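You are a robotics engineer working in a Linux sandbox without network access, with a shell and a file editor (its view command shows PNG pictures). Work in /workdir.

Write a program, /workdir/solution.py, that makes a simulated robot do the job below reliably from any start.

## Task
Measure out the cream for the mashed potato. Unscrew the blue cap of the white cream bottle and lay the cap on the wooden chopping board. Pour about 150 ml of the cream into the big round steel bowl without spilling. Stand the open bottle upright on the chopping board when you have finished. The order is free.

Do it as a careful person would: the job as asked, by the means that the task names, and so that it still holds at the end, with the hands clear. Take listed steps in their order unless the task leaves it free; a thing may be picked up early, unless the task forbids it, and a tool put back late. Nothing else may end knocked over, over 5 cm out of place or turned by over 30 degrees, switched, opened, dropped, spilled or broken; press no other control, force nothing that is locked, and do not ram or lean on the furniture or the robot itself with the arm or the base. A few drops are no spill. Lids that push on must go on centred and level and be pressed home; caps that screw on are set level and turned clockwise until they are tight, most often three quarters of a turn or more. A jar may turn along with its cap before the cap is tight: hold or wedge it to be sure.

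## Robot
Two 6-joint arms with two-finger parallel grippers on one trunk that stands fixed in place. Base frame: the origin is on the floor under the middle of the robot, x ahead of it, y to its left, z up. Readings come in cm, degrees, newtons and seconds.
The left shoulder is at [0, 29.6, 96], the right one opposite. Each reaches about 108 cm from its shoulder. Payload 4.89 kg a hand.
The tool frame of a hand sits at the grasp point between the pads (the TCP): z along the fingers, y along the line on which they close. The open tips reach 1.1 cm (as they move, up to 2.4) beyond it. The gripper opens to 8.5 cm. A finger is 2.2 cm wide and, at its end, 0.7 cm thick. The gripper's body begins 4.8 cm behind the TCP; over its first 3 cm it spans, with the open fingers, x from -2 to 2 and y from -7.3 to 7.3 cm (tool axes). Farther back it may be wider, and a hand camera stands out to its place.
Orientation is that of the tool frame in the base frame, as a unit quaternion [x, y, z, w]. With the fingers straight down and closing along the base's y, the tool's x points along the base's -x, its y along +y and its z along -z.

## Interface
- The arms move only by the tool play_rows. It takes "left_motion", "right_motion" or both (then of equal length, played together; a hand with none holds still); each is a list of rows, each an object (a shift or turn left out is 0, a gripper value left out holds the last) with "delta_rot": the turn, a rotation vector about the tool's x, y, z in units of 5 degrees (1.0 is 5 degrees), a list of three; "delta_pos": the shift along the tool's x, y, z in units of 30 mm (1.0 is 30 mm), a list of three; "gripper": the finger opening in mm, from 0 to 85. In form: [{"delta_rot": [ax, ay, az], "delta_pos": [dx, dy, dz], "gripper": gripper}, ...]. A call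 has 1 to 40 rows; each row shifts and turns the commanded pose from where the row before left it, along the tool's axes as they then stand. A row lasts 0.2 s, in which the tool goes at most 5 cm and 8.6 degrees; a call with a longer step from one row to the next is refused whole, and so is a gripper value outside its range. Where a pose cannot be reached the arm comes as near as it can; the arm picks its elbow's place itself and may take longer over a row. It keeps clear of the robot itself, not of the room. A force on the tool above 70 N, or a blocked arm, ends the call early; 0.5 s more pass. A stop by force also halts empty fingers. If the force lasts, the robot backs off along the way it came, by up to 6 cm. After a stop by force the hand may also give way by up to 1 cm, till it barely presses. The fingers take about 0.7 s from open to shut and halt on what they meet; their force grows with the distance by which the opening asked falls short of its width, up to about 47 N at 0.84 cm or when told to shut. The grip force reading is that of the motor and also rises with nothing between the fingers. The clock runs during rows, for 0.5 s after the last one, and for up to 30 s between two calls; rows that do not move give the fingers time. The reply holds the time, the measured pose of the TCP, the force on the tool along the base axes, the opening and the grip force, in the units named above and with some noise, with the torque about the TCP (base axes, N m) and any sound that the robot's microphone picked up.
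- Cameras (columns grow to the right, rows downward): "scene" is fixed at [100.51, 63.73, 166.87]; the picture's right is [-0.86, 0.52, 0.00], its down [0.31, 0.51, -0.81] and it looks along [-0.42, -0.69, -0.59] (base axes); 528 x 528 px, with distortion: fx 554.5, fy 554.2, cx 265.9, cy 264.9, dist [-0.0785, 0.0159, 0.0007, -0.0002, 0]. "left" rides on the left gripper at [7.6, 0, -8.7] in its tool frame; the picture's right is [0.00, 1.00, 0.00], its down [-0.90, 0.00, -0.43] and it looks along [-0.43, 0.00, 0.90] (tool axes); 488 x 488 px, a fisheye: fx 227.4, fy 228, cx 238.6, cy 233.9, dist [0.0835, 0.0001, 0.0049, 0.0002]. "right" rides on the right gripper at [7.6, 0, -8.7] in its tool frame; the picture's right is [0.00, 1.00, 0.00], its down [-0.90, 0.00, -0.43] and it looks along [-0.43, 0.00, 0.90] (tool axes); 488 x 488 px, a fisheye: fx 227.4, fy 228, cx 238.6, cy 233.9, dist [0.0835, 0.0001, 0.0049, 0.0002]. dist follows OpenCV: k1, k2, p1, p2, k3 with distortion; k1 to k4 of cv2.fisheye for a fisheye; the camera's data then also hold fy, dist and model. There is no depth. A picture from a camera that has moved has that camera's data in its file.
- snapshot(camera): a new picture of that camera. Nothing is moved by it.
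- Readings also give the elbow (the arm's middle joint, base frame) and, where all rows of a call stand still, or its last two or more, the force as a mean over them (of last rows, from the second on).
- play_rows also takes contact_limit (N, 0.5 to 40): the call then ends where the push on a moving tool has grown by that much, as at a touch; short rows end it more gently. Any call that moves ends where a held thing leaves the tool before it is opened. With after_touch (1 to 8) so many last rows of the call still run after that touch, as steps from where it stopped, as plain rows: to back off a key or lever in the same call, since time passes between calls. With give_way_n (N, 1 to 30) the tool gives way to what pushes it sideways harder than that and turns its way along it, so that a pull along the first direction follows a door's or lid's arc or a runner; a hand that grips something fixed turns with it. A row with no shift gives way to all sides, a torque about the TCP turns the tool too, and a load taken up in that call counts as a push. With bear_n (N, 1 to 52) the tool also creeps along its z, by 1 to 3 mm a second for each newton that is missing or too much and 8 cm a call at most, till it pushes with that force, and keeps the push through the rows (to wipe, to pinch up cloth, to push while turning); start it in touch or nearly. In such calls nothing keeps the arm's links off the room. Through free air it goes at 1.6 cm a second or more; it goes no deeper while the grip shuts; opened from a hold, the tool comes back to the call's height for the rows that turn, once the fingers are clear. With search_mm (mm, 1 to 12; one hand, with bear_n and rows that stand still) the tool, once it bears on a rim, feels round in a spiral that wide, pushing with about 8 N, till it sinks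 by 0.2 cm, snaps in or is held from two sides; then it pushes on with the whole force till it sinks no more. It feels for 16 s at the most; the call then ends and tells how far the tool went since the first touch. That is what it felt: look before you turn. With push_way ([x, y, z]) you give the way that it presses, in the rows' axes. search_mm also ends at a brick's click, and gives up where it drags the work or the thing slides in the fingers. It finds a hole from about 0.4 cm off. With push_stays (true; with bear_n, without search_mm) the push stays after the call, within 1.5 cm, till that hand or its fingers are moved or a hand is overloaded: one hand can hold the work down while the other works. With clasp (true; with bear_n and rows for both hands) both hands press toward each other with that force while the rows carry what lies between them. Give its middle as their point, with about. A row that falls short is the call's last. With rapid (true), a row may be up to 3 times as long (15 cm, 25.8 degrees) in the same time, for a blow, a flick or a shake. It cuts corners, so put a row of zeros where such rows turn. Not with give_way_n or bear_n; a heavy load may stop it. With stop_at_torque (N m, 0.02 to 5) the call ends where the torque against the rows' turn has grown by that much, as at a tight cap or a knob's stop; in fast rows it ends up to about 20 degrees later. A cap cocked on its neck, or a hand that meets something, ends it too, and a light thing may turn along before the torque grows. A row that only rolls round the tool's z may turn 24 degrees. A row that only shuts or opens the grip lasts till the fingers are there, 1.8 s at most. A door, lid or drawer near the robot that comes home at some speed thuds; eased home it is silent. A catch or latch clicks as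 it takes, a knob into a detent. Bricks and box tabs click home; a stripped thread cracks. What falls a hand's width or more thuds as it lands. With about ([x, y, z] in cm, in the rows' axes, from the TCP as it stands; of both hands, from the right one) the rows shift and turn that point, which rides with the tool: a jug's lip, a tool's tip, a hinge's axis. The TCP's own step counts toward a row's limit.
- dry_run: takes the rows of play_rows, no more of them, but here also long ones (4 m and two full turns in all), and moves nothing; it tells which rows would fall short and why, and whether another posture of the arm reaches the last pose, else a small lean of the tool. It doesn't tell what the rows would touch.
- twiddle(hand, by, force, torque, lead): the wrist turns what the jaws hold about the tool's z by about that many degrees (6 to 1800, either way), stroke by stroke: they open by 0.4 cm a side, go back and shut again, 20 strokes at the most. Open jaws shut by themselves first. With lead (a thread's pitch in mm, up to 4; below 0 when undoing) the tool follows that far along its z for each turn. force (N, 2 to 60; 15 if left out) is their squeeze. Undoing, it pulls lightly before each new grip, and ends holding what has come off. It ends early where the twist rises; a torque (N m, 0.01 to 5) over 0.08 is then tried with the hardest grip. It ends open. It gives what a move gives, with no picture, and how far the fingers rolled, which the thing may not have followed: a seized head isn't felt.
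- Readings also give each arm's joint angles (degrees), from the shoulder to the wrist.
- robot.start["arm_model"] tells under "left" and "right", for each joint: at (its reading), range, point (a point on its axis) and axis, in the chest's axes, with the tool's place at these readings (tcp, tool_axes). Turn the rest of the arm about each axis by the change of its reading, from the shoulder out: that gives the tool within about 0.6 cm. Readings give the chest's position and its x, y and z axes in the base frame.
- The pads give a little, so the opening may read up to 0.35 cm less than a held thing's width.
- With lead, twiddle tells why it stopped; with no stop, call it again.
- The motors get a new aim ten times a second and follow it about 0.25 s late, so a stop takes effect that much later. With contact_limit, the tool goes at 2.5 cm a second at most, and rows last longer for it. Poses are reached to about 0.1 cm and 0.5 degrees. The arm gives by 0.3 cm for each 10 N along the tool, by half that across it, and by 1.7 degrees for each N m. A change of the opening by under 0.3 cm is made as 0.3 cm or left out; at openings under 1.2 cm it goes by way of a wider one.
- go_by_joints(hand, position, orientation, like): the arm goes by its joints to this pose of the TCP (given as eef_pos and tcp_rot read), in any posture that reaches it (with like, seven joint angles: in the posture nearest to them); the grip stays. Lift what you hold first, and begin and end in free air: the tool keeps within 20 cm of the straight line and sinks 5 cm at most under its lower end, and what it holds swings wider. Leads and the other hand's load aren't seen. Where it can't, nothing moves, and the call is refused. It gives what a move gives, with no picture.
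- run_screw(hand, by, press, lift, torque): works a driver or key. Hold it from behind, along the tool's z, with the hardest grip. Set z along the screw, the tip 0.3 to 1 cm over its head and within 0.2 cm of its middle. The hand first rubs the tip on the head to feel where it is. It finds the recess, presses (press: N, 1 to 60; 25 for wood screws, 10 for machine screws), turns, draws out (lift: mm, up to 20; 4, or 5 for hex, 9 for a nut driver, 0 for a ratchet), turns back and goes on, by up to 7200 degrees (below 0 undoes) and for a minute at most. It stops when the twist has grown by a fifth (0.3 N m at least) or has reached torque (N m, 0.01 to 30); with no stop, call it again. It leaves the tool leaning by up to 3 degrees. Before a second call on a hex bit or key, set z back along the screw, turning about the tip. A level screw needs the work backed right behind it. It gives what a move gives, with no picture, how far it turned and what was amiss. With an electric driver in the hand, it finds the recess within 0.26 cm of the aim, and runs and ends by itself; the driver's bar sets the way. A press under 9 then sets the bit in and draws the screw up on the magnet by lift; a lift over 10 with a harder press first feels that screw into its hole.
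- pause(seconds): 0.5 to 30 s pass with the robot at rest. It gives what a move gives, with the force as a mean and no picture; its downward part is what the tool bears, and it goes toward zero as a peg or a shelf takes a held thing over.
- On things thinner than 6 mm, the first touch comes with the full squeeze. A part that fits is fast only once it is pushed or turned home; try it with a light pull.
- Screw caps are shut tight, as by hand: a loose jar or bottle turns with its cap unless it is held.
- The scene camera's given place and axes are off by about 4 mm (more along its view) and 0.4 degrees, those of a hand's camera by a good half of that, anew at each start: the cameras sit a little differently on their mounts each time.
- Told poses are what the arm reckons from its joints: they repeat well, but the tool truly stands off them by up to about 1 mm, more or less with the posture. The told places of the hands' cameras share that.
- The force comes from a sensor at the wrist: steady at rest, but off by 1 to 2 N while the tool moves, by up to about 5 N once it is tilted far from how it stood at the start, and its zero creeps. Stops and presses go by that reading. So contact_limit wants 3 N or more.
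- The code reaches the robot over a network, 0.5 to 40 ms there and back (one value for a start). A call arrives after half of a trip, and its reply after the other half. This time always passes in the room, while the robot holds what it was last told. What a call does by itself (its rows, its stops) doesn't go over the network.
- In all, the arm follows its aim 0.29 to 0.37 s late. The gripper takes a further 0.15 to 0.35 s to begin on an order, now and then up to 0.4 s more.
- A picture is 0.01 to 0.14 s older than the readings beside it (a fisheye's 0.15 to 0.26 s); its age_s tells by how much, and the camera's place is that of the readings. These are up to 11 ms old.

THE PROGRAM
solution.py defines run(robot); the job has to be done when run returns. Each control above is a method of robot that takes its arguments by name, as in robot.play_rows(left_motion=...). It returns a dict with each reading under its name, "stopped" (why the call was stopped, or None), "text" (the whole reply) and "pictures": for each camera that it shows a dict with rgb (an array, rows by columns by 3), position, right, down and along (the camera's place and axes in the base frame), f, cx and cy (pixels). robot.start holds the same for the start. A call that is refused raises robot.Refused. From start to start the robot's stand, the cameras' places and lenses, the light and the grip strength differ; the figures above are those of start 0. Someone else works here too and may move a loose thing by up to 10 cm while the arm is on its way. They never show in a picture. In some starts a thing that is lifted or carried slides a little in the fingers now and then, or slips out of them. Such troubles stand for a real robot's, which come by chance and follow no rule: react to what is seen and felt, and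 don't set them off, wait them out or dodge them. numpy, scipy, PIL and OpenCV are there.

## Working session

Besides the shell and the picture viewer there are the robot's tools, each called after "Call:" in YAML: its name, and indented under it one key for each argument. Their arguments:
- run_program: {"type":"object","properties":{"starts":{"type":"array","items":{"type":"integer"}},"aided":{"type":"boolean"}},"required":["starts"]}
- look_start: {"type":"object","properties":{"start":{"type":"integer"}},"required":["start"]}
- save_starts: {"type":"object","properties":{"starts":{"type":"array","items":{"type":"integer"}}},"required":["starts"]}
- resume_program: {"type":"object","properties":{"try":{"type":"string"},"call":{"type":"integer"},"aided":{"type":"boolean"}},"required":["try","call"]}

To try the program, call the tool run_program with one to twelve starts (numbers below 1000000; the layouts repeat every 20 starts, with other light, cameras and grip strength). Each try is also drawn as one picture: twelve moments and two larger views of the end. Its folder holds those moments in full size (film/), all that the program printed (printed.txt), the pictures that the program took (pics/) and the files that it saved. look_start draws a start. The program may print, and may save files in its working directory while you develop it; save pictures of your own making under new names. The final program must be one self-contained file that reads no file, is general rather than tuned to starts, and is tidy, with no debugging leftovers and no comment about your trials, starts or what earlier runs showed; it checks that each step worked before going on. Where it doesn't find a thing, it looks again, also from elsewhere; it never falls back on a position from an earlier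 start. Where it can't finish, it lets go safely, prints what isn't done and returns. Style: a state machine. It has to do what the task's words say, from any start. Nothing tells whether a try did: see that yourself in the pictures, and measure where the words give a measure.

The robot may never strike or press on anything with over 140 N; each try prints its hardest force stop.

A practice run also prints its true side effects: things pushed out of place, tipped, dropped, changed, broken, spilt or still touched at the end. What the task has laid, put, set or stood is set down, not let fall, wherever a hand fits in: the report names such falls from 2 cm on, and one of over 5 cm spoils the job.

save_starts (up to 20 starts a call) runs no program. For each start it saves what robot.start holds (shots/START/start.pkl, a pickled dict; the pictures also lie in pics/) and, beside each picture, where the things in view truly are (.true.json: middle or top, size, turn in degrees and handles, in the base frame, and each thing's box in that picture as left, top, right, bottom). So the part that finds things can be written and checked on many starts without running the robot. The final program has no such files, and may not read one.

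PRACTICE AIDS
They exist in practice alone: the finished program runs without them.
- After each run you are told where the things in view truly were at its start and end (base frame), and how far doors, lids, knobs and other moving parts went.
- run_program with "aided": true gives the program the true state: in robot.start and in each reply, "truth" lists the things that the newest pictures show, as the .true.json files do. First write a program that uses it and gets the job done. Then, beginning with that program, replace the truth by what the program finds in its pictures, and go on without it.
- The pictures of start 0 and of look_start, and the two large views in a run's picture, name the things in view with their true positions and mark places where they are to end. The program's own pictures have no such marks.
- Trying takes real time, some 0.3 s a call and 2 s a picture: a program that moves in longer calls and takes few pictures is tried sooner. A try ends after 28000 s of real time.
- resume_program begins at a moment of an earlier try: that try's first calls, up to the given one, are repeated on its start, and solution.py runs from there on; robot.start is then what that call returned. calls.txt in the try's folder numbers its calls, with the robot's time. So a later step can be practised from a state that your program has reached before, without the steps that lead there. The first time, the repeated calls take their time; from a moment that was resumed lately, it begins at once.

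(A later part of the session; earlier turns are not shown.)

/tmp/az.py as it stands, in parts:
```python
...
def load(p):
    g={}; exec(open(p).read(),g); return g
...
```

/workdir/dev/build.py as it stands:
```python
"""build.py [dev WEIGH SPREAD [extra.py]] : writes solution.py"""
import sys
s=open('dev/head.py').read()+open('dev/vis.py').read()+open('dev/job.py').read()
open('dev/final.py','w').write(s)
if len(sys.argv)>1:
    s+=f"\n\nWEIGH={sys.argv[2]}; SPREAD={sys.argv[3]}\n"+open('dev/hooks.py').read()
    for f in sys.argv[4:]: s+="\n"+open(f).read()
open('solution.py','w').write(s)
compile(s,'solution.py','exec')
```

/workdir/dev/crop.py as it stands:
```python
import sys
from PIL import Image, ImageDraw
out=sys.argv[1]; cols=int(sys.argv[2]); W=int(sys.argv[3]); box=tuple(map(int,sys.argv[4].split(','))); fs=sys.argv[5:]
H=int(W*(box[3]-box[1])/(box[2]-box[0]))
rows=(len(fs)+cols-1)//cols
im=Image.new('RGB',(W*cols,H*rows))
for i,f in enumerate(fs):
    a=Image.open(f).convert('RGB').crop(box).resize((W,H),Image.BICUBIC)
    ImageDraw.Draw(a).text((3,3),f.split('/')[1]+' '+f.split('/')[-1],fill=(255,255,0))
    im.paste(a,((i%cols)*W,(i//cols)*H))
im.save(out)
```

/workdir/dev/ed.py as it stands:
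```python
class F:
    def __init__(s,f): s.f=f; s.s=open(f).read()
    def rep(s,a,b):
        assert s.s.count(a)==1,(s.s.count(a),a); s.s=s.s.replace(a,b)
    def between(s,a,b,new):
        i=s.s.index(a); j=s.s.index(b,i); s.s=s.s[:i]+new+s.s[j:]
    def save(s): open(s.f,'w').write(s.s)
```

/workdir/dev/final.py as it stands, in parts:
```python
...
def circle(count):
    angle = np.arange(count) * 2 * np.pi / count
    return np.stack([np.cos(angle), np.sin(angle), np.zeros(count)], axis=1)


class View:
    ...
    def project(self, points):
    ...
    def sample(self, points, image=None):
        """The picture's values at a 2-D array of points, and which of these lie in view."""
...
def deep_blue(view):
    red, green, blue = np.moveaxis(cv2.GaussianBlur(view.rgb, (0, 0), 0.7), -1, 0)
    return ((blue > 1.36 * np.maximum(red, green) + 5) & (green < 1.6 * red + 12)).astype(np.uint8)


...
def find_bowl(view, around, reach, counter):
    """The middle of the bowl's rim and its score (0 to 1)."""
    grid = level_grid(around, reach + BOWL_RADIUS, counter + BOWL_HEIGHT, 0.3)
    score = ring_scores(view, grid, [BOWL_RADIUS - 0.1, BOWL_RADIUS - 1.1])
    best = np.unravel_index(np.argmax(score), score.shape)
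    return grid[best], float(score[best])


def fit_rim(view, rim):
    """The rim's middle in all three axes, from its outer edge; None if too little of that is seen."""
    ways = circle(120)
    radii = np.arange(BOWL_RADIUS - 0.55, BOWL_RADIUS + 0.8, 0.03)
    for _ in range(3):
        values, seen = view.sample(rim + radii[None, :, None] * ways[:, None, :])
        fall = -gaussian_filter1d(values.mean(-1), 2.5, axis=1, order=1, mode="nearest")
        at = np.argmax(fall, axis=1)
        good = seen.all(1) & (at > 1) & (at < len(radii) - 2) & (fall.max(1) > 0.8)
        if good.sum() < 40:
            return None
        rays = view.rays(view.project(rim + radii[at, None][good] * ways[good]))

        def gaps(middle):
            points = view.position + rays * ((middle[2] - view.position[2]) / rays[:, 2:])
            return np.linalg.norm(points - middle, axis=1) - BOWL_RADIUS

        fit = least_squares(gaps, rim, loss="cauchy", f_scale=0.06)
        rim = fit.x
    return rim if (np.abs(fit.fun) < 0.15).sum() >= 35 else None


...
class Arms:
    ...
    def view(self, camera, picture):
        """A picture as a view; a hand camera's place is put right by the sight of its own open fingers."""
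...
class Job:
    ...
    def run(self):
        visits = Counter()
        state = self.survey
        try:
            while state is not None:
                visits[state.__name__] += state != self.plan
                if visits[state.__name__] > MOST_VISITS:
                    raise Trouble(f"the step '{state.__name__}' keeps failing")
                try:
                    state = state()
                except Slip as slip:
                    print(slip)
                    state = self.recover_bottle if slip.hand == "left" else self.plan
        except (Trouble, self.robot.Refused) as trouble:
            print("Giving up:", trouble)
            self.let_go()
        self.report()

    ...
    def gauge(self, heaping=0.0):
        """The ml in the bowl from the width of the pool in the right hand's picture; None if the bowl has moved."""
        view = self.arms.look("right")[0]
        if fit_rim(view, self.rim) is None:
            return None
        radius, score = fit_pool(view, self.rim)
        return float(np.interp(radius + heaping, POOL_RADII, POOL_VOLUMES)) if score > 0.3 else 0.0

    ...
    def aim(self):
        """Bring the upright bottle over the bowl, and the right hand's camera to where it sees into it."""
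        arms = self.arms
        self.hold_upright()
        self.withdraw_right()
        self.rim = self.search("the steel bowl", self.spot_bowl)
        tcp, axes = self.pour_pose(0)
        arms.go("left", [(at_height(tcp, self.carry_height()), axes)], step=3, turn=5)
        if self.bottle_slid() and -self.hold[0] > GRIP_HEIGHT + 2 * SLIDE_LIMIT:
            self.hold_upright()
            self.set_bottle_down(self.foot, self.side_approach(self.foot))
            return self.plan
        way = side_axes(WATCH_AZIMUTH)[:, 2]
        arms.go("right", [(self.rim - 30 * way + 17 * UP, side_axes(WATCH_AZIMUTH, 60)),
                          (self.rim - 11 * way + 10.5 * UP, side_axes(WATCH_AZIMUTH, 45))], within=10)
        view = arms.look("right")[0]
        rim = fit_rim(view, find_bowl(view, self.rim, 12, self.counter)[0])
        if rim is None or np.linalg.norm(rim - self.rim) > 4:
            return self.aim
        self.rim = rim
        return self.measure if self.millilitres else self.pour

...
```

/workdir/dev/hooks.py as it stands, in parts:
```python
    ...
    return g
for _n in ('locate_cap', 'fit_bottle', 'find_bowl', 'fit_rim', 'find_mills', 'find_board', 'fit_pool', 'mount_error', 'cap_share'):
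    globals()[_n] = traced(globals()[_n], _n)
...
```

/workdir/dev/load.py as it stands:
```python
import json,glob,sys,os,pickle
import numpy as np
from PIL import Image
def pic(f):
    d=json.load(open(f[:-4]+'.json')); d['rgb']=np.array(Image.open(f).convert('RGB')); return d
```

View /workdir/view/a.png

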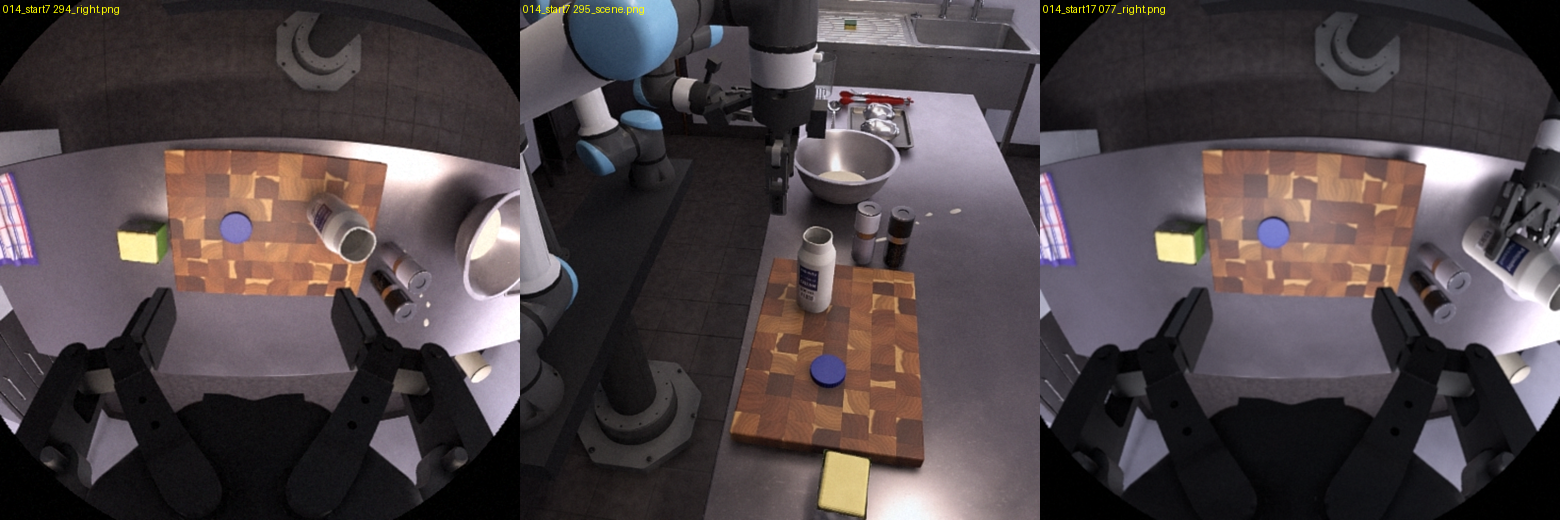

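```bash
cd /workdir && ls runs/014_start7/pics/*scene.png | tr '\n' ' '; python dev/crop.py view/a.png 4 390 260,120,480,300 $(ls runs/014_start7/pics/*scene.png | sed -n '8,19p'); cat > /tmp/c.py <<'EOF'
import sys; sys.path.insert(0,'dev')
g={}; exec(open('dev/final.py').read(),g)
from load import *
np.set_printoptions(precision=2,suppress=True)
for f in ('runs/014_start7/pics/294_right.png','runs/014_start7/pics/295_scene.png'):
    v=g['View'](pic(f)); px=v.project(np.array([66.8,-37.5,94.7])).astype(int); print(f,px,v.rgb[px[1]-3:px[1]+3,px[0]-3:px[0]+3].mean((0,1)))
    for m,t,o in g['cap_candidates'](v): print(round(m,2),t)
EOF
python /tmp/c.py
```

```text
runs/014_start7/pics/000_scene.png runs/014_start7/pics/006_scene.png runs/014_start7/pics/010_scene.png runs/014_start7/pics/016_scene.png runs/014_start7/pics/021_scene.png runs/014_start7/pics/027_scene.png runs/014_start7/pics/032_scene.png runs/014_start7/pics/037_scene.png runs/014_start7/pics/044_scene.png runs/014_start7/pics/065_scene.png runs/014_start7/pics/077_scene.png runs/014_start7/pics/112_scene.png runs/014_start7/pics/166_scene.png runs/014_start7/pics/199_scene.png runs/014_start7/pics/228_scene.png runs/014_start7/pics/270_scene.png runs/014_start7/pics/283_scene.png runs/014_start7/pics/291_scene.png runs/014_start7/pics/295_scene.png runs/014_start7/pics/294_right.png [221 213] [136.08 128.94 191.53]
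0.38 [ 72.36 -38.84  81.97]
1.26 [  81.34 -110.83   83.41]
runs/014_start7/pics/295_scene.png [317 374] [ 74.64  73.81 137.61]
0.07 [ 66.19 -33.97  89.73]
```

View /workdir/view/a.png

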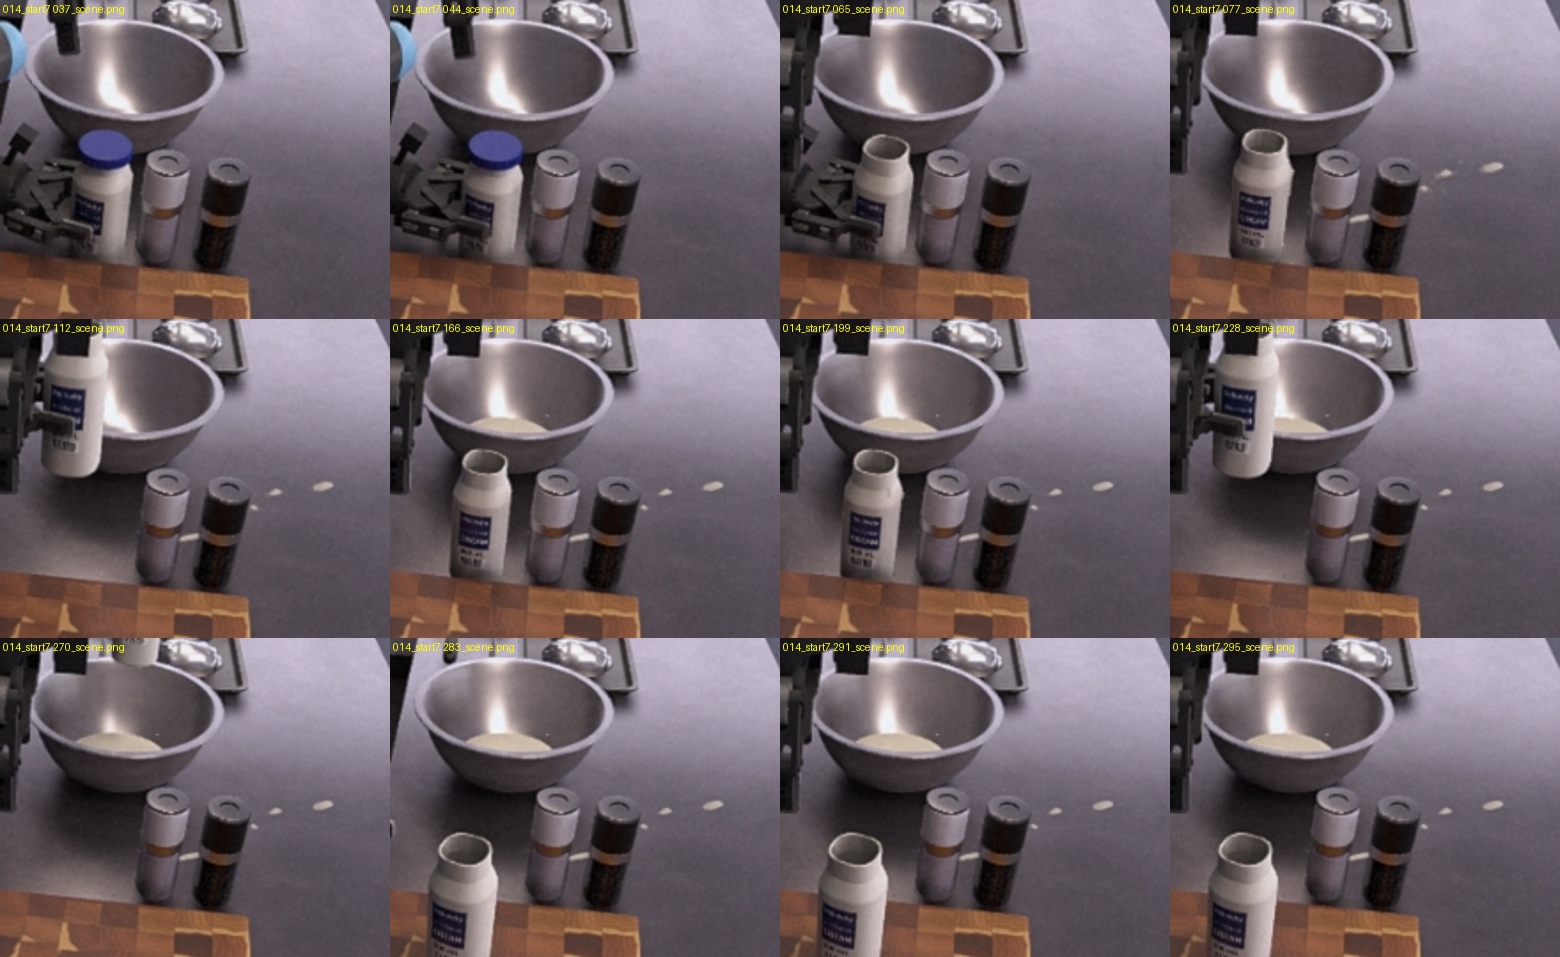

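Call:
save_starts:
  starts: [500,501,502,503,504,505,506,507,508,509,510,511,512,513,514,515,516,517,518,519]

```text
shots/500: start.pkl, pics/000_scene.true.json, pics/000_right.true.json, pics/000_left.true.json
shots/501: start.pkl, pics/000_scene.true.json, pics/000_right.true.json, pics/000_left.true.json
shots/502: start.pkl, pics/000_scene.true.json, pics/000_right.true.json, pics/000_left.true.json
shots/503: start.pkl, pics/000_scene.true.json, pics/000_right.true.json, pics/000_left.true.json
shots/504: start.pkl, pics/000_scene.true.json, pics/000_right.true.json, pics/000_left.true.json
shots/505: start.pkl, pics/000_scene.true.json, pics/000_right.true.json, pics/000_left.true.json
shots/506: start.pkl, pics/000_scene.true.json, pics/000_right.true.json, pics/000_left.true.json
shots/507: start.pkl, pics/000_scene.true.json, pics/000_right.true.json, pics/000_left.true.json
shots/508: start.pkl, pics/000_scene.true.json, pics/000_right.true.json, pics/000_left.true.json
shots/509: start.pkl, pics/000_scene.true.json, pics/000_right.true.json, pics/000_left.true.json
shots/510: start.pkl, pics/000_scene.true.json, pics/000_right.true.json, pics/000_left.true.json
shots/511: start.pkl, pics/000_scene.true.json, pics/000_right.true.json, pics/000_left.true.json
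shots/512: start.pkl, pics/000_scene.true.json, pics/000_right.true.json, pics/000_left.true.json
shots/513: start.pkl, pics/000_scene.true.json, pics/000_right.true.json, pics/000_left.true.json
shots/514: start.pkl, pics/000_scene.true.json, pics/000_right.true.json, pics/000_left.true.json
shots/515: start.pkl, pics/000_scene.true.json, pics/000_right.true.json, pics/000_left.true.json
shots/516: start.pkl, pics/000_scene.true.json, pics/000_right.true.json, pics/000_left.true.json
shots/517: start.pkl, pics/000_scene.true.json, pics/000_right.true.json, pics/000_left.true.json
shots/518: start.pkl, pics/000_scene.true.json, pics/000_right.true.json, pics/000_left.true.json
shots/519: start.pkl, pics/000_scene.true.json, pics/000_right.true.json, pics/000_left.true.json
```

```bash
cd /workdir && ls shots; ls shots/500 shots/500/pics; python -c "
import json;d=json.load(open('shots/500/pics/000_right.true.json'));print(str(d)[:900])"; ls runs/014_start7/pics | grep true | head -3; head -5 runs/012_start30/calls.txt; cat runs/012_start30/printed.txt | head
```

```text
0
1
10
11
12
13
14
15
16
17
18
19
2
3
4
5
500
501
502
503
504
505
506
507
508
509
510
511
512
513
514
515
516
517
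518
519
6
7
8
9
shots/500:
pics
start.pkl

shots/500/pics:
000_left.json
000_left.png
000_left.true.json
000_right.json
000_right.png
000_right.true.json
000_scene.json
000_scene.png
000_scene.true.json
{'time_s': 0.0, 'things': [{'name': 'cream bottle', 'centre': [65.8, -8.5, 98.7], 'size': [6.9, 6.9, 17.4], 'yaw': 65.0, 'tilt': 0, 'foot_top_z': [90.0, 107.4], 'box': [291, 259, 319, 317]}, {'name': 'steel mixing bowl', 'centre': [68.0, 22.0, 95.9], 'size': [29.4, 29.4, 11.8], 'yaw': 90.0, 'tilt': 0, 'foot_top_z': [90.0, 101.8], 'box': [367, 245, 465, 335]}, {'name': 'chopping board', 'top': [68.0, -34.8, 93.2], 'size': [40.0, 28.0], 'yaw': 90.0}, {'name': 'cream cap', 'centre': [65.8, -8.5, 107.0], 'size': [6.3, 6.3, 1.4], 'yaw': 65.0, 'tilt': 0, 'foot_top_z': [106.3, 107.7], 'box': [309, 308, 326, 331]}]}
1 2.7 s play_rows
2 4.0 s play_rows
3 5.0 s pause
4 5.0 s snapshot
5 5.0 s snapshot
All done. The bowl holds about 144 ml.
```

```bash
cd /workdir && cat > dev/ds.py <<'EOF'
"""dataset of pictures with the true state: list of dict(file, cam, state, truth, reading)"""
import glob,pickle,json,os,re
import numpy as np
out=[]
for d in sorted(glob.glob('shots/*')):
    T={}
    for c in ('scene','left','right'):
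        for t in json.load(open(f'{d}/pics/000_{c}.true.json'))['things']: T[t['name']]=t
    for c in ('scene','left','right'): out.append(dict(file=f'{d}/pics/000_{c}.png',cam=c,state='start',truth=T,run=d))
for d in sorted(glob.glob('runs/0*')):
    if not os.path.exists(d+'/log.pkl') or not os.path.exists(d+'/trace.txt') or int(d[5:8])<7: continue
    log=pickle.load(open(d+'/log.pkl','rb'))
    fs=sorted(f for f in glob.glob(d+'/pics/*.png') if not f.split('/')[-1].startswith('000'))
    sn=[i for i,l in enumerate(log) if l[0]=='snapshot']
    if len(sn)!=len(fs): print('mismatch',d,len(sn),len(fs)); continue
    st=[(int(l.split()[2]),l.split()[1]) for l in open(d+'/trace.txt') if l.startswith('STATE')]
    T={}; k=0; last=None
    for i,(n,kw,r) in enumerate(log):
        for t in r.get('truth') or []: T[t['name']]=t
        if 'left_eef_pos' in r: last={a:b for a,b in r.items() if a.endswith(('eef_pos','tcp_rot','width'))}
        if n=='snapshot':
            assert kw['camera'] in fs[k]
            out.append(dict(file=fs[k],cam=kw['camera'],state=[s for j,s in st if j<=i][-1],truth=dict(T),run=d,reading=last,i=i)); k+=1
pickle.dump(out,open('dev/ds.pkl','wb')); print(len(out))
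EOF
python dev/ds.py; cat > /tmp/c.py <<'EOF'
import sys; sys.path.insert(0,'dev')
g={}; exec(open('dev/final.py').read(),g)
from load import *; import cv2
np.set_printoptions(precision=2,suppress=True,linewidth=200)
D=pickle.load(open('dev/ds.pkl','rb')); R=[]; seen=set()
for d in D:
    if 'cream cap' not in d['truth'] or d['state'] not in ('start','survey','lay_cap','check_cap') or d['truth']['cream cap'].get('tilt',0)>5: continue
    key=(d['run'].split('start')[-1].split('/')[-1],d['state'],d['cam'],d['file'][-14:] if d['state']=='survey' else '')
    if key in seen: continue
    seen.add(key)
    v=g['View'](pic(d['file'])); top=np.array(d['truth']['cream cap']['centre'])+[0,0,.7]
    pts=(top+np.array([0.6,1.2,1.8])[:,None,None]*g['circle'](16)); val,s=v.sample(pts)
    if not s.all(): continue
    c=np.median(val.reshape(-1,3),0); ratio=(c[2]-5)/max(c[:2].max(),1)
    r,gr,b=np.moveaxis(v.rgb,-1,0); br=gr>np.percentile(gr,60)
    bg=np.percentile(((b-5)/np.maximum(np.maximum(r,gr),1))[br],[50,90,98])
    R.append((ratio,d['file'],d['state'],c,bg))
R.sort(key=lambda x:x[0]); print(len(R))
for x in R:
    if x[0]>1.1 and x[0]<1.55: print(round(x[0],2),*x[1:])
print('bg',np.percentile([x[4] for x in R],[50,90,100],axis=0))
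print(np.percentile([x[0] for x in R if x[0]>1.1],[0,5,25,50,75,100]))
EOF
python /tmp/c.py
```

```text
4102
357
1.16 shots/512/pics/000_left.png start [42.69 43.39 55.33] [1.02 1.1  1.16]
1.22 runs/013_start39/pics/005_left.png survey [55.02 52.53 72.31] [0.95 1.01 1.08]
1.37 runs/014_start7/pics/294_right.png check_cap [135.67 128.04 190.78] [0.91 0.99 1.04]
1.38 runs/009_start7/pics/063_right.png lay_cap [134.66 127.24 190.56] [0.92 1.   1.14]
1.39 runs/008_start29/pics/064_right.png lay_cap [131.63 128.74 187.92] [0.92 1.   1.08]
1.44 runs/013_start3/pics/146_right.png check_cap [126.2  122.38 186.6 ] [0.96 1.04 1.09]
1.45 runs/009_start11/pics/006_scene.png survey [ 75.47  64.48 114.5 ] [0.71 0.77 1.09]
1.45 runs/009_start12/pics/083_right.png lay_cap [138.23 133.03 205.92] [0.95 1.02 1.16]
1.46 runs/009_start11/pics/010_scene.png survey [ 74.06  63.89 113.42] [0.71 0.76 1.07]
1.47 shots/11/pics/000_scene.png start [ 75.43  64.82 115.62] [0.71 0.76 1.04]
1.47 runs/013_start1/pics/138_right.png check_cap [142.45 142.59 214.19] [0.99 1.05 1.1 ]
1.47 runs/009_start3/pics/111_right.png lay_cap [127.41 124.1  192.  ] [0.96 1.04 1.09]
1.47 runs/013_start9/pics/165_right.png check_cap [116.82 120.   181.83] [0.98 1.04 1.09]
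1.49 runs/008_start27/pics/063_right.png lay_cap [136.08 136.89 208.35] [0.95 1.02 1.16]
1.49 runs/013_start5/pics/162_right.png check_cap [131.53 136.14 207.52] [1.03 1.08 1.14]
1.49 runs/009_start1/pics/110_right.png lay_cap [149.05 149.45 228.32] [0.99 1.05 1.1 ]
1.49 runs/008_start28/pics/063_right.png lay_cap [121.3  121.03 186.33] [0.99 1.06 1.17]
1.5 runs/008_start19/pics/064_right.png lay_cap [126.46 126.71 195.23] [0.95 1.01 1.16]
1.51 runs/011_start9/pics/130_right.png lay_cap [122.56 126.11 194.81] [0.99 1.04 1.09]
1.51 runs/013_start5/pics/064_right.png lay_cap [139.64 144.61 223.26] [1.03 1.09 1.19]
1.52 runs/007_start15/pics/065_right.png lay_cap [127.53 127.91 199.19] [0.98 1.06 1.2 ]
1.52 runs/014_start11/pics/065_scene.png lay_cap [ 68.51  58.94 109.28] [0.71 0.78 1.09]
1.53 runs/014_start11/pics/166_right.png check_cap [109.42 111.87 175.63] [0.98 1.04 1.08]
1.55 runs/014_start10/pics/168_right.png check_cap [128.   130.09 206.18] [0.96 1.03 1.08]
1.55 runs/014_start11/pics/064_right.png lay_cap [106.25 108.5  173.  ] [0.98 1.05 1.19]
1.55 runs/013_start2/pics/144_right.png check_cap [130.28 137.42 217.94] [1.04 1.13 1.17]
bg [[0.98 1.06 1.17]
 [1.06 1.14 1.24]
 [1.15 1.21 1.32]]
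[1.16 1.49 1.79 1.97 2.21 2.86]
```

```bash
cd /workdir && cat > /tmp/c2.py <<'EOF'
import sys; sys.path.insert(0,'dev')
g={}; exec(open('dev/final.py').read(),g)
from load import *; import cv2
from multiprocessing import Pool
np.set_printoptions(precision=2,suppress=True,linewidth=200)
D=pickle.load(open('dev/ds.pkl','rb')); S=[]; seen=set()
for d in D:
    if 'cream cap' not in d['truth'] or d['state'] not in ('start','survey','lay_cap','check_cap','take_bottle','unscrew') or d['truth']['cream cap'].get('tilt',0)>5: continue
    key=(d['run'].split('start')[-1].split('/')[-1],d['state'],d['cam'],d['file'][-14:] if d['state'] in('survey','unscrew') else '')
    if key in seen: continue
    seen.add(key); S.append(d)
old=g['deep_blue']
def mk(k,lo,hi,p=75):
    def f(view):
        red, green, blue = np.moveaxis(cv2.GaussianBlur(view.rgb, (0, 0), 0.7), -1, 0)
        ratio=(blue-5)/np.maximum(np.maximum(red,green),1)
        grey=np.percentile(ratio[green>np.percentile(green,60)],p)
        return ((ratio>np.clip(k*grey,lo,hi)) & (green < 1.6 * red + 12)).astype(np.uint8)
    return f
V={'old':old,'1.33':mk(1.33,1.22,1.5),'1.3':mk(1.3,1.2,1.5),'1.27':mk(1.27,1.2,1.45),'1.36':mk(1.36,1.2,1.5)}
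def one(d):
    cv2.setNumThreads(1)
    v=g['View'](pic(d['file'])); top=np.array(d['truth']['cream cap']['centre'])+[0,0,.7]; out=[]
    way=(top-v.position); dist=np.linalg.norm(way); way/=dist
    for n,f in V.items():
        g['deep_blue']=f; c=[(m,t) for m,t,o in g['cap_candidates'](v) if m<0.3 and 35<t[0]<110 and abs(t[1])<75 and 70<t[2]<130]
        good=[(t-top)@way/dist for m,t in c if np.linalg.norm(np.cross(t-top,way))<2.5]
        out.append((good[0] if good else np.nan,len(c)-len(good)))
    return out
R=np.array(Pool(4).map(one,S))
for cam in ('scene','left','right'):
  for grp in (('start','survey','take_bottle','unscrew'),('lay_cap','check_cap')):
    m=np.array([d['cam']==cam and d['state'] in grp for d in S])
    if not m.any(): continue
    print(cam,grp[0],m.sum())
    for j,n in enumerate(V):
        e=R[m,j,0]; print('   ',n,'found',np.isfinite(e).sum(),'false',int(R[m,j,1].sum()),'rel depth err % mean/sd/min/max',100*np.array([np.nanmean(e),np.nanstd(e),np.nanmin(e),np.nanmax(e)]))
EOF
nproc; python /tmp/c2.py
```

```text
2
scene start 178
    old found 176 false 0 rel depth err % mean/sd/min/max [-0.49  3.7  -8.52 12.48]
    1.33 found 176 false 0 rel depth err % mean/sd/min/max [-0.65  3.13 -8.52  6.15]
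    1.3 found 176 false 0 rel depth err % mean/sd/min/max [-1.14  3.17 -9.76  5.82]
    1.27 found 176 false 0 rel depth err % mean/sd/min/max [-1.6   3.28 -9.93  5.55]
    1.36 found 176 false 0 rel depth err % mean/sd/min/max [-0.25  2.97 -8.36  6.25]
scene lay_cap 42
    old found 40 false 0 rel depth err % mean/sd/min/max [ 5.61  2.27  1.98 13.12]
    1.33 found 40 false 0 rel depth err % mean/sd/min/max [5.54 1.68 3.04 9.24]
    1.3 found 40 false 0 rel depth err % mean/sd/min/max [5.15 1.63 2.4  8.98]
    1.27 found 40 false 0 rel depth err % mean/sd/min/max [4.72 1.59 1.94 8.98]
    1.36 found 40 false 0 rel depth err % mean/sd/min/max [5.92 1.81 3.24 9.8 ]
left start 197
    old found 144 false 0 rel depth err % mean/sd/min/max [ 4.67  2.99 -1.73 15.24]
    1.33 found 144 false 0 rel depth err % mean/sd/min/max [ 6.9   2.63 -1.95 16.13]
    1.3 found 145 false 0 rel depth err % mean/sd/min/max [ 5.81  2.74 -2.59 16.12]
    1.27 found 145 false 0 rel depth err % mean/sd/min/max [ 4.83  2.52 -3.56 13.96]
    1.36 found 144 false 0 rel depth err % mean/sd/min/max [ 7.86  3.56 -1.74 28.25]
right start 228
    old found 213 false 0 rel depth err % mean/sd/min/max [ 1.98  2.17 -4.19 13.76]
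    1.33 found 213 false 0 rel depth err % mean/sd/min/max [ 2.17  1.87 -2.15 12.39]
    1.3 found 213 false 0 rel depth err % mean/sd/min/max [ 1.73  1.82 -2.71 11.58]
    1.27 found 213 false 0 rel depth err % mean/sd/min/max [ 1.27  1.83 -2.9  10.8 ]
    1.36 found 213 false 0 rel depth err % mean/sd/min/max [ 2.53  1.91 -1.89 12.83]
right lay_cap 42
    old found 41 false 0 rel depth err % mean/sd/min/max [10.56  3.87  4.37 24.7 ]
    1.33 found 42 false 0 rel depth err % mean/sd/min/max [10.46  2.43  6.76 16.27]
    1.3 found 42 false 0 rel depth err % mean/sd/min/max [ 9.44  2.13  5.95 14.  ]
    1.27 found 42 false 0 rel depth err % mean/sd/min/max [ 8.55  2.02  5.2  12.68]
    1.36 found 41 false 0 rel depth err % mean/sd/min/max [11.57  3.21  7.17 20.19]
```

```bash
cd /workdir && python - <<'EOF'
import sys; sys.path.insert(0,'dev')
from ed import F
f=F('dev/vis.py')
f.between('def deep_blue(view):','def blue_outlines','''def deep_blue(view):
    """1 for each pixel that is much bluer than the picture's bright, grey things, and not sky blue."""
    red, green, blue = np.moveaxis(cv2.GaussianBlur(view.rgb, (0, 0), 0.7), -1, 0)
    blueness = (blue - 5) / np.maximum(np.maximum(red, green), 1)
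    grey = np.percentile(blueness[green >= np.percentile(green, 60)], 75)
    return ((blueness > np.clip(1.3 * grey, 1.2, 1.5)) & (green < 1.6 * red + 12)).astype(np.uint8)


''')
f.save()
EOF
python dev/build.py; cat > /tmp/c3.py <<'EOF'
import sys; sys.path.insert(0,'dev')
g={}; exec(open('dev/final.py').read(),g)
from load import *; import cv2
np.set_printoptions(precision=2,suppress=True,linewidth=200)
D=pickle.load(open('dev/ds.pkl','rb'))
seen=set(); A={True:[],False:[]}
for d in D:
    if d['cam']=='left' and d['state'] in('unscrew','lift_bottle') and (d['run'],d['state']) not in seen and 'cream bottle' in d['truth']:
        seen.add((d['run'],d['state'])); b=np.array(d['truth']['cream bottle']['centre']); c=np.array(d['truth']['cream cap']['centre'])
        A[bool(np.linalg.norm(b+[0,0,8.3]-c)<1.5)].append(g['cap_share'](g['View'](pic(d['file'])),b+[0,0,9.0]))
print({k:(len(v),np.percentile(v,[0,5,50,95,100])) for k,v in A.items()})
rows=[]
for d in D:
    if d['cam']=='right' and d['state']=='aim' and d['reading']['right_eef_pos'][1]>0 and d['truth']:
        v=g['View'](pic(d['file'])); rim=np.array(d['truth']['steel mixing bowl']['centre']); rim[2]=101.8
        b,s=g['find_bowl'](v,rim+[-.6,-1,0],12,90.0); r=g['fit_rim'](v,b)
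        rows.append((d['file'],b-rim,s,None if r is None else r-rim))
print(len(rows))
for r in rows:
    if r[3] is None or np.linalg.norm(r[3])>0.5 or np.linalg.norm(r[1])>0.7: print(*r)
print(np.percentile([r[2] for r in rows],[0,10,50,100]))
EOF
python /tmp/c3.py
```

```text
{True: (70, array([0.52, 0.54, 0.64, 0.7 , 0.73])), False: (60, array([0., 0., 0., 0., 0.]))}
45
runs/007_start15/pics/126_right.png [-0.3  0.2  0. ] 0.42420529941409446 [-0.01  0.23 -0.65]
runs/008_start17/pics/125_right.png [-0.9 -0.1  0. ] 0.43055849959922854 [-0.39  0.03 -0.33]
runs/008_start21/pics/125_right.png [-0.6  0.8  0. ] 0.40792220515645355 [-0.16  0.26 -0.11]
runs/008_start23/pics/125_right.png [-0.6  0.2  0. ] 0.39851964062449907 [-0.05 -0.42 -0.58]
runs/008_start29/pics/125_right.png [-0.6  0.2  0. ] 0.4319818716926737 [-0.16  0.16 -0.63]
runs/009_start10/pics/080_right.png [-0.6  0.5  0. ] 0.38536154961844626 [ 0.14 -0.15  0.35]
runs/009_start4/pics/146_right.png [-0.6  0.2  0. ] 0.3739704781509929 [-0.34 -0.28 -0.35]
runs/009_start7/pics/085_right.png [-0.6 -0.1  0. ] 0.41000175640225733 [-0.07 -0.07 -0.58]
runs/009_start8/pics/134_right.png [-0.6  0.5  0. ] 0.43704644330376485 [-0.26  0.28 -0.23]
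runs/009_start9/pics/083_right.png [-0.9  0.2  0. ] 0.44729013147364816 [-0.18 -0.2   0.16]
runs/013_start39/pics/080_right.png [-0.9  0.2  0. ] 0.3618653723451153 [-0.32  0.26 -0.5 ]
runs/013_start5/pics/086_right.png [-0.6  0.5  0. ] 0.405082776536283 [-0.04  0.18 -0.34]
runs/013_start7/pics/085_right.png [-0.6 -0.4  0. ] 0.41684301486264685 [-0.06 -0.11 -0.57]
runs/014_start10/pics/086_right.png [-0.6  0.5  0. ] 0.3923071749391976 [ 0.12 -0.11  0.34]
runs/014_start14/pics/086_right.png [-0.6  0.8  0. ] 0.3866342060196394 [ 0.13  0.11 -0.02]
runs/014_start17/pics/086_right.png [-0.9  1.7  0. ] 0.3954738592377487 [-0.46  0.2  -0.33]
runs/014_start17/pics/099_right.png [-1.2  1.1  0. ] 0.4044999975565299 [-0.41  0.   -0.35]
runs/014_start39/pics/086_right.png [-0.9 -0.1  0. ] 0.3623342959519579 [-0.32  0.23 -0.5 ]
runs/014_start7/pics/119_right.png [-0.6 -0.4  0. ] 0.36552691184269914 [-0.07 -0.07 -0.59]
runs/014_start7/pics/234_right.png [-0.6 -0.1  0. ] 0.35540375612170316 [-0.08 -0.1  -0.56]
runs/014_start8/pics/086_right.png [-0.6  0.5  0. ] 0.40662985743872687 [-0.27  0.29 -0.22]
runs/014_start9/pics/114_right.png [-0.9  0.2  0. ] 0.43159180835122724 [-0.18 -0.22  0.17]
[0.36 0.37 0.41 0.48]
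```

```bash
cd /workdir && python - <<'EOF'
import sys; sys.path.insert(0,'dev')
from ed import F
f=F('dev/vis.py')
f.rep('''    """The rim's middle in all three axes, from its outer edge; None if too little of that is seen."""''',
'''    """The rim's middle in all three axes from its outer edge, near a guess, and how much of that edge fits."""''')
f.rep('''        if good.sum() < 40:
            return None
''','''        if good.sum() < 40:
            return rim, 0.0
''')
f.rep('''    return rim if (np.abs(fit.fun) < 0.15).sum() >= 35 else None
''','''    return rim, (np.abs(fit.fun) < 0.15).sum() / len(ways)


def locate_rim(view, guesses):
    """The best fit of the rim round these guesses, or None if too little of it is seen."""
    fits = [fit_rim(view, guess) for guess in guesses]
    rim, share = max(fits, key=lambda fit: fit[1])
    return rim if share > 0.29 else None
''')
f.save()
f=F('dev/job.py')
f.rep('''        if fit_rim(view, self.rim) is None:''','''        if locate_rim(view, [self.rim]) is None:''')
f.rep('''        rim = fit_rim(view, find_bowl(view, self.rim, 12, self.counter)[0])
''','''        ring = find_bowl(view, self.rim, 12, self.counter)[0]
        rim = locate_rim(view, [ring, *(ring + circle(6))])
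''')
f.save()
EOF
python dev/build.py; cat > /tmp/c3.py <<'EOF'
import sys; sys.path.insert(0,'dev')
g={}; exec(open('dev/final.py').read(),g)
from load import *; import cv2
np.set_printoptions(precision=2,suppress=True,linewidth=200)
D=pickle.load(open('dev/ds.pkl','rb'))
rows=[]; rng=np.random.default_rng(0); bad=0;n=0
for d in D:
    if d['cam']=='right' and d['state']=='aim' and d['reading']['right_eef_pos'][1]>0 and d['truth']:
        v=g['View'](pic(d['file'])); rim=np.array(d['truth']['steel mixing bowl']['centre']); rim[2]=101.8
        r0,s0=g['fit_rim'](v,rim)
        b,s=g['find_bowl'](v,rim+[-.6,-1,0],12,90.0); fits=[g['fit_rim'](v,q) for q in [b,*(b+g['circle'](6))]]
        r=g['locate_rim'](v,[b,*(b+g['circle'](6))])
        print(d['file'][5:],round(s0,2),np.array([f[1] for f in fits]),None if r is None else r-r0, r0-rim)
EOF
python /tmp/c3.py
```

```text
007_start14/pics/157_right.png 0.63 [0.62 0.62 0.62 0.62 0.63 0.62 0.62] [-0.  0.  0.] [ 0.1   0.11 -0.01]
007_start15/pics/126_right.png 0.67 [0.68 0.67 0.68 0.69 0.67 0.66 0.68] [-0.   -0.    0.01] [-0.01  0.23 -0.65]
007_start16/pics/125_right.png 0.63 [0.64 0.64 0.64 0.65 0.65 0.64 0.64] [-0. -0. -0.] [-0.18  0.06 -0.26]
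007_start18/pics/125_right.png 0.78 [0.78 0.78 0.25 0.78 0.77 0.78 0.78] [0. 0. 0.] [-0.15 -0.03  0.04]
007_start22/pics/125_right.png 0.65 [0.65 0.65 0.65 0.52 0.62 0.65 0.65] [ 0. -0.  0.] [-0.15 -0.16 -0.2 ]
008_start13/pics/125_right.png 0.66 [0.67 0.66 0.67 0.66 0.69 0.67 0.66] [ 0.    0.01 -0.  ] [-0.05  0.   -0.12]
008_start17/pics/125_right.png 0.64 [0.63 0.63 0.64 0.63 0.63 0.63 0.63] [ 0. -0.  0.] [-0.4   0.02 -0.34]
008_start19/pics/154_right.png 0.68 [0.68 0.68 0.68 0.68 0.68 0.68 0.68] [-0.  0.  0.] [-0.24  0.21  0.1 ]
008_start20/pics/124_right.png 0.67 [0.67 0.66 0.67 0.67 0.   0.67 0.67] [0.   0.01 0.  ] [-0.15  0.18 -0.11]
008_start21/pics/125_right.png 0.68 [0.68 0.68 0.17 0.17 0.68 0.67 0.68] [-0. -0.  0.] [-0.16  0.26 -0.11]
008_start23/pics/125_right.png 0.63 [0.64 0.64 0.65 0.64 0.63 0.31 0.63] [ 0.   -0.02 -0.  ] [-0.05 -0.41 -0.57]
008_start24/pics/125_right.png 0.72 [0.72 0.53 0.33 0.72 0.72 0.72 0.72] [-0.  0.  0.] [0.15 0.28 0.16]
008_start25/pics/126_right.png 0.72 [0.72 0.72 0.72 0.71 0.7  0.72 0.72] [0.   0.   0.01] [-0.1   0.15 -0.29]
008_start26/pics/125_right.png 0.7 [0.7  0.7  0.7  0.7  0.71 0.7  0.7 ] [ 0.   -0.01  0.  ] [-0.11 -0.   -0.19]
008_start27/pics/125_right.png 0.67 [0.67 0.67 0.67 0.66 0.39 0.66 0.67] [-0. -0. -0.] [ 0.2  -0.21 -0.1 ]
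008_start28/pics/154_right.png 0.7 [0.7  0.72 0.72 0.7  0.71 0.7  0.71] [-0.   -0.01  0.  ] [-0.12 -0.17 -0.09]
008_start29/pics/125_right.png 0.72 [0.72 0.72 0.28 0.29 0.33 0.35 0.72] [ 0. -0.  0.] [-0.16  0.16 -0.63]
009_start1/pics/132_right.png 0.66 [0.66 0.66 0.66 0.66 0.65 0.66 0.66] [-0.  0.  0.] [-0.25  0.08 -0.27]
009_start10/pics/080_right.png 0.68 [0.68 0.67 0.65 0.44 0.   0.   0.67] [0. 0. 0.] [ 0.14 -0.15  0.35]
009_start10/pics/121_right.png 0.68 [0.69 0.36 0.23 0.25 0.68 0.69 0.68] [0. 0. 0.] [ 0.13 -0.12  0.35]
009_start12/pics/104_right.png 0.61 [0.62 0.62 0.6  0.62 0.   0.62 0.62] [-0.  0. -0.] [-0.24  0.   -0.06]
009_start2/pics/133_right.png 0.66 [0.66 0.66 0.66 0.66 0.66 0.66 0.66] [-0. -0. -0.] [-0.04 -0.16 -0.06]
009_start3/pics/132_right.png 0.66 [0.67 0.66 0.66 0.67 0.67 0.67 0.67] [-0. -0.  0.] [ 0.34 -0.16 -0.2 ]
009_start4/pics/146_right.png 0.71 [0.71 0.71 0.43 0.12 0.7  0.71 0.71] [ 0. -0.  0.] [-0.34 -0.28 -0.35]
009_start5/pics/084_right.png 0.62 [0.63 0.62 0.62 0.62 0.   0.63 0.62] [ 0. -0.  0.] [-0.05  0.18 -0.36]
009_start6/pics/083_right.png 0.65 [0.65 0.38 0.66 0.68 0.68 0.65 0.65] [ 0.  0. -0.] [0.05 0.13 0.13]
009_start7/pics/085_right.png 0.68 [0.68 0.69 0.68 0.68 0.33 0.68 0.68] [ 0.  0. -0.] [-0.07 -0.08 -0.58]
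009_start8/pics/134_right.png 0.68 [0.68 0.68 0.18 0.71 0.68 0.68 0.67] [-0.    0.01 -0.  ] [-0.26  0.28 -0.23]
009_start9/pics/083_right.png 0.66 [0.66 0.66 0.66 0.23 0.   0.67 0.66] [-0.   -0.   -0.01] [-0.18 -0.2   0.16]
013_start39/pics/080_right.png 0.65 [0.65 0.65 0.65 0.46 0.64 0.28 0.65] [ 0. -0. -0.] [-0.32  0.26 -0.49]
013_start5/pics/086_right.png 0.66 [0.66 0.66 0.16 0.47 0.66 0.65 0.65] [-0. -0. -0.] [-0.04  0.18 -0.33]
013_start7/pics/085_right.png 0.7 [0.7  0.7  0.7  0.69 0.33 0.7  0.7 ] [-0. -0.  0.] [-0.06 -0.1  -0.57]
013_start8/pics/085_right.png 0.67 [0.66 0.67 0.67 0.68 0.66 0.66 0.67] [-0. -0.  0.] [-0.27  0.32 -0.21]
013_start9/pics/082_right.png 0.64 [0.64 0.65 0.22 0.65 0.64 0.66 0.65] [ 0.   -0.   -0.01] [-0.18 -0.17  0.18]
014_start10/pics/086_right.png 0.66 [0.67 0.66 0.24 0.48 0.   0.   0.66] [ 0. -0. -0.] [ 0.12 -0.1   0.35]
014_start11/pics/086_right.png 0.72 [0.7  0.7  0.72 0.71 0.69 0.7  0.7 ] [0. 0. 0.] [ 0.15 -0.25 -0.13]
014_start14/pics/086_right.png 0.68 [0.69 0.68 0.51 0.65 0.68 0.67 0.68] [ 0.    0.01 -0.  ] [ 0.13  0.1  -0.02]
014_start17/pics/086_right.png 0.68 [0.41 0.68 0.12 0.   0.   0.69 0.69] [-0.  0. -0.] [-0.4   0.03 -0.33]
014_start17/pics/099_right.png 0.64 [0.64 0.64 0.23 0.2  0.   0.64 0.64] [-0.  0. -0.] [-0.41  0.   -0.35]
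014_start39/pics/086_right.png 0.68 [0.68 0.68 0.68 0.69 0.37 0.33 0.68] [-0. -0.  0.] [-0.32  0.22 -0.51]
014_start5/pics/092_right.png 0.68 [0.68 0.68 0.68 0.68 0.43 0.68 0.68] [ 0.  0. -0.] [-0.03  0.19 -0.33]
014_start7/pics/119_right.png 0.68 [0.69 0.69 0.69 0.69 0.31 0.38 0.68] [ 0.   -0.   -0.01] [-0.08 -0.07 -0.58]
014_start7/pics/234_right.png 0.67 [0.67 0.67 0.67 0.67 0.3  0.67 0.67] [-0. -0. -0.] [-0.07 -0.1  -0.56]
014_start8/pics/086_right.png 0.69 [0.69 0.69 0.23 0.33 0.47 0.69 0.69] [0. 0. 0.] [-0.28  0.29 -0.22]
014_start9/pics/114_right.png 0.68 [0.68 0.68 0.68 0.68 0.67 0.68 0.68] [-0. -0. -0.] [-0.18 -0.22  0.17]
```

```bash
cd /workdir && sed -i "s/'fit_rim', //; s/'find_bowl', /'find_bowl', 'locate_rim', /" dev/hooks.py && sed -i "s/^g\['fit_rim'\]=.*/g['locate_rim']=lambda v,r:np.array([68,22,102.])/" dev/mock.py && python - <<'EOF'
import sys; sys.path.insert(0,'dev')
from ed import F
f=F('dev/job.py')
f.rep('''        except (Trouble, self.robot.Refused) as trouble:
            print("Giving up:", trouble)''','''        except (Trouble, ValueError, self.robot.Refused) as trouble:
            print("Giving up:", trouble)''')
f.save()
EOF
python dev/build.py && timeout 300 python dev/mock.py 2>&1 | tail -3; cat > /tmp/c4.py <<'EOF'
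import sys; sys.path.insert(0,'dev')
g={}; exec(open('dev/final.py').read(),g)
from load import *; import cv2
np.set_printoptions(precision=2,suppress=True,linewidth=200)
D=pickle.load(open('dev/ds.pkl','rb')); S=[]
for d in D[::3]:
    if d['cam']=='right' and d['state'] in('pour','measure') and d['truth']:
        v=g['View'](pic(d['file'])); rim=np.array(d['truth']['steel mixing bowl']['centre']); rim[2]=101.8
        S.append((g['fit_rim'](v,rim)[1],g['fit_rim'](v,rim+[3,2,0])[1],g['fit_rim'](v,rim+[0,-6,0])[1]))
print(len(S),np.percentile(S,[0,1,10,50,90,100],axis=0))
EOF
python /tmp/c4.py; cp dev/final.py dev/v2.py; cmp solution.py dev/v2.py
```

```text
Giving up: the step 'lay_cap' keeps failing
All done. The bowl holds about 147 ml.
285 [[0.68 0.   0.  ]
 [0.69 0.   0.  ]
 [0.72 0.   0.  ]
 [0.77 0.   0.  ]
 [0.82 0.12 0.  ]
 [0.89 0.19 0.16]]
```

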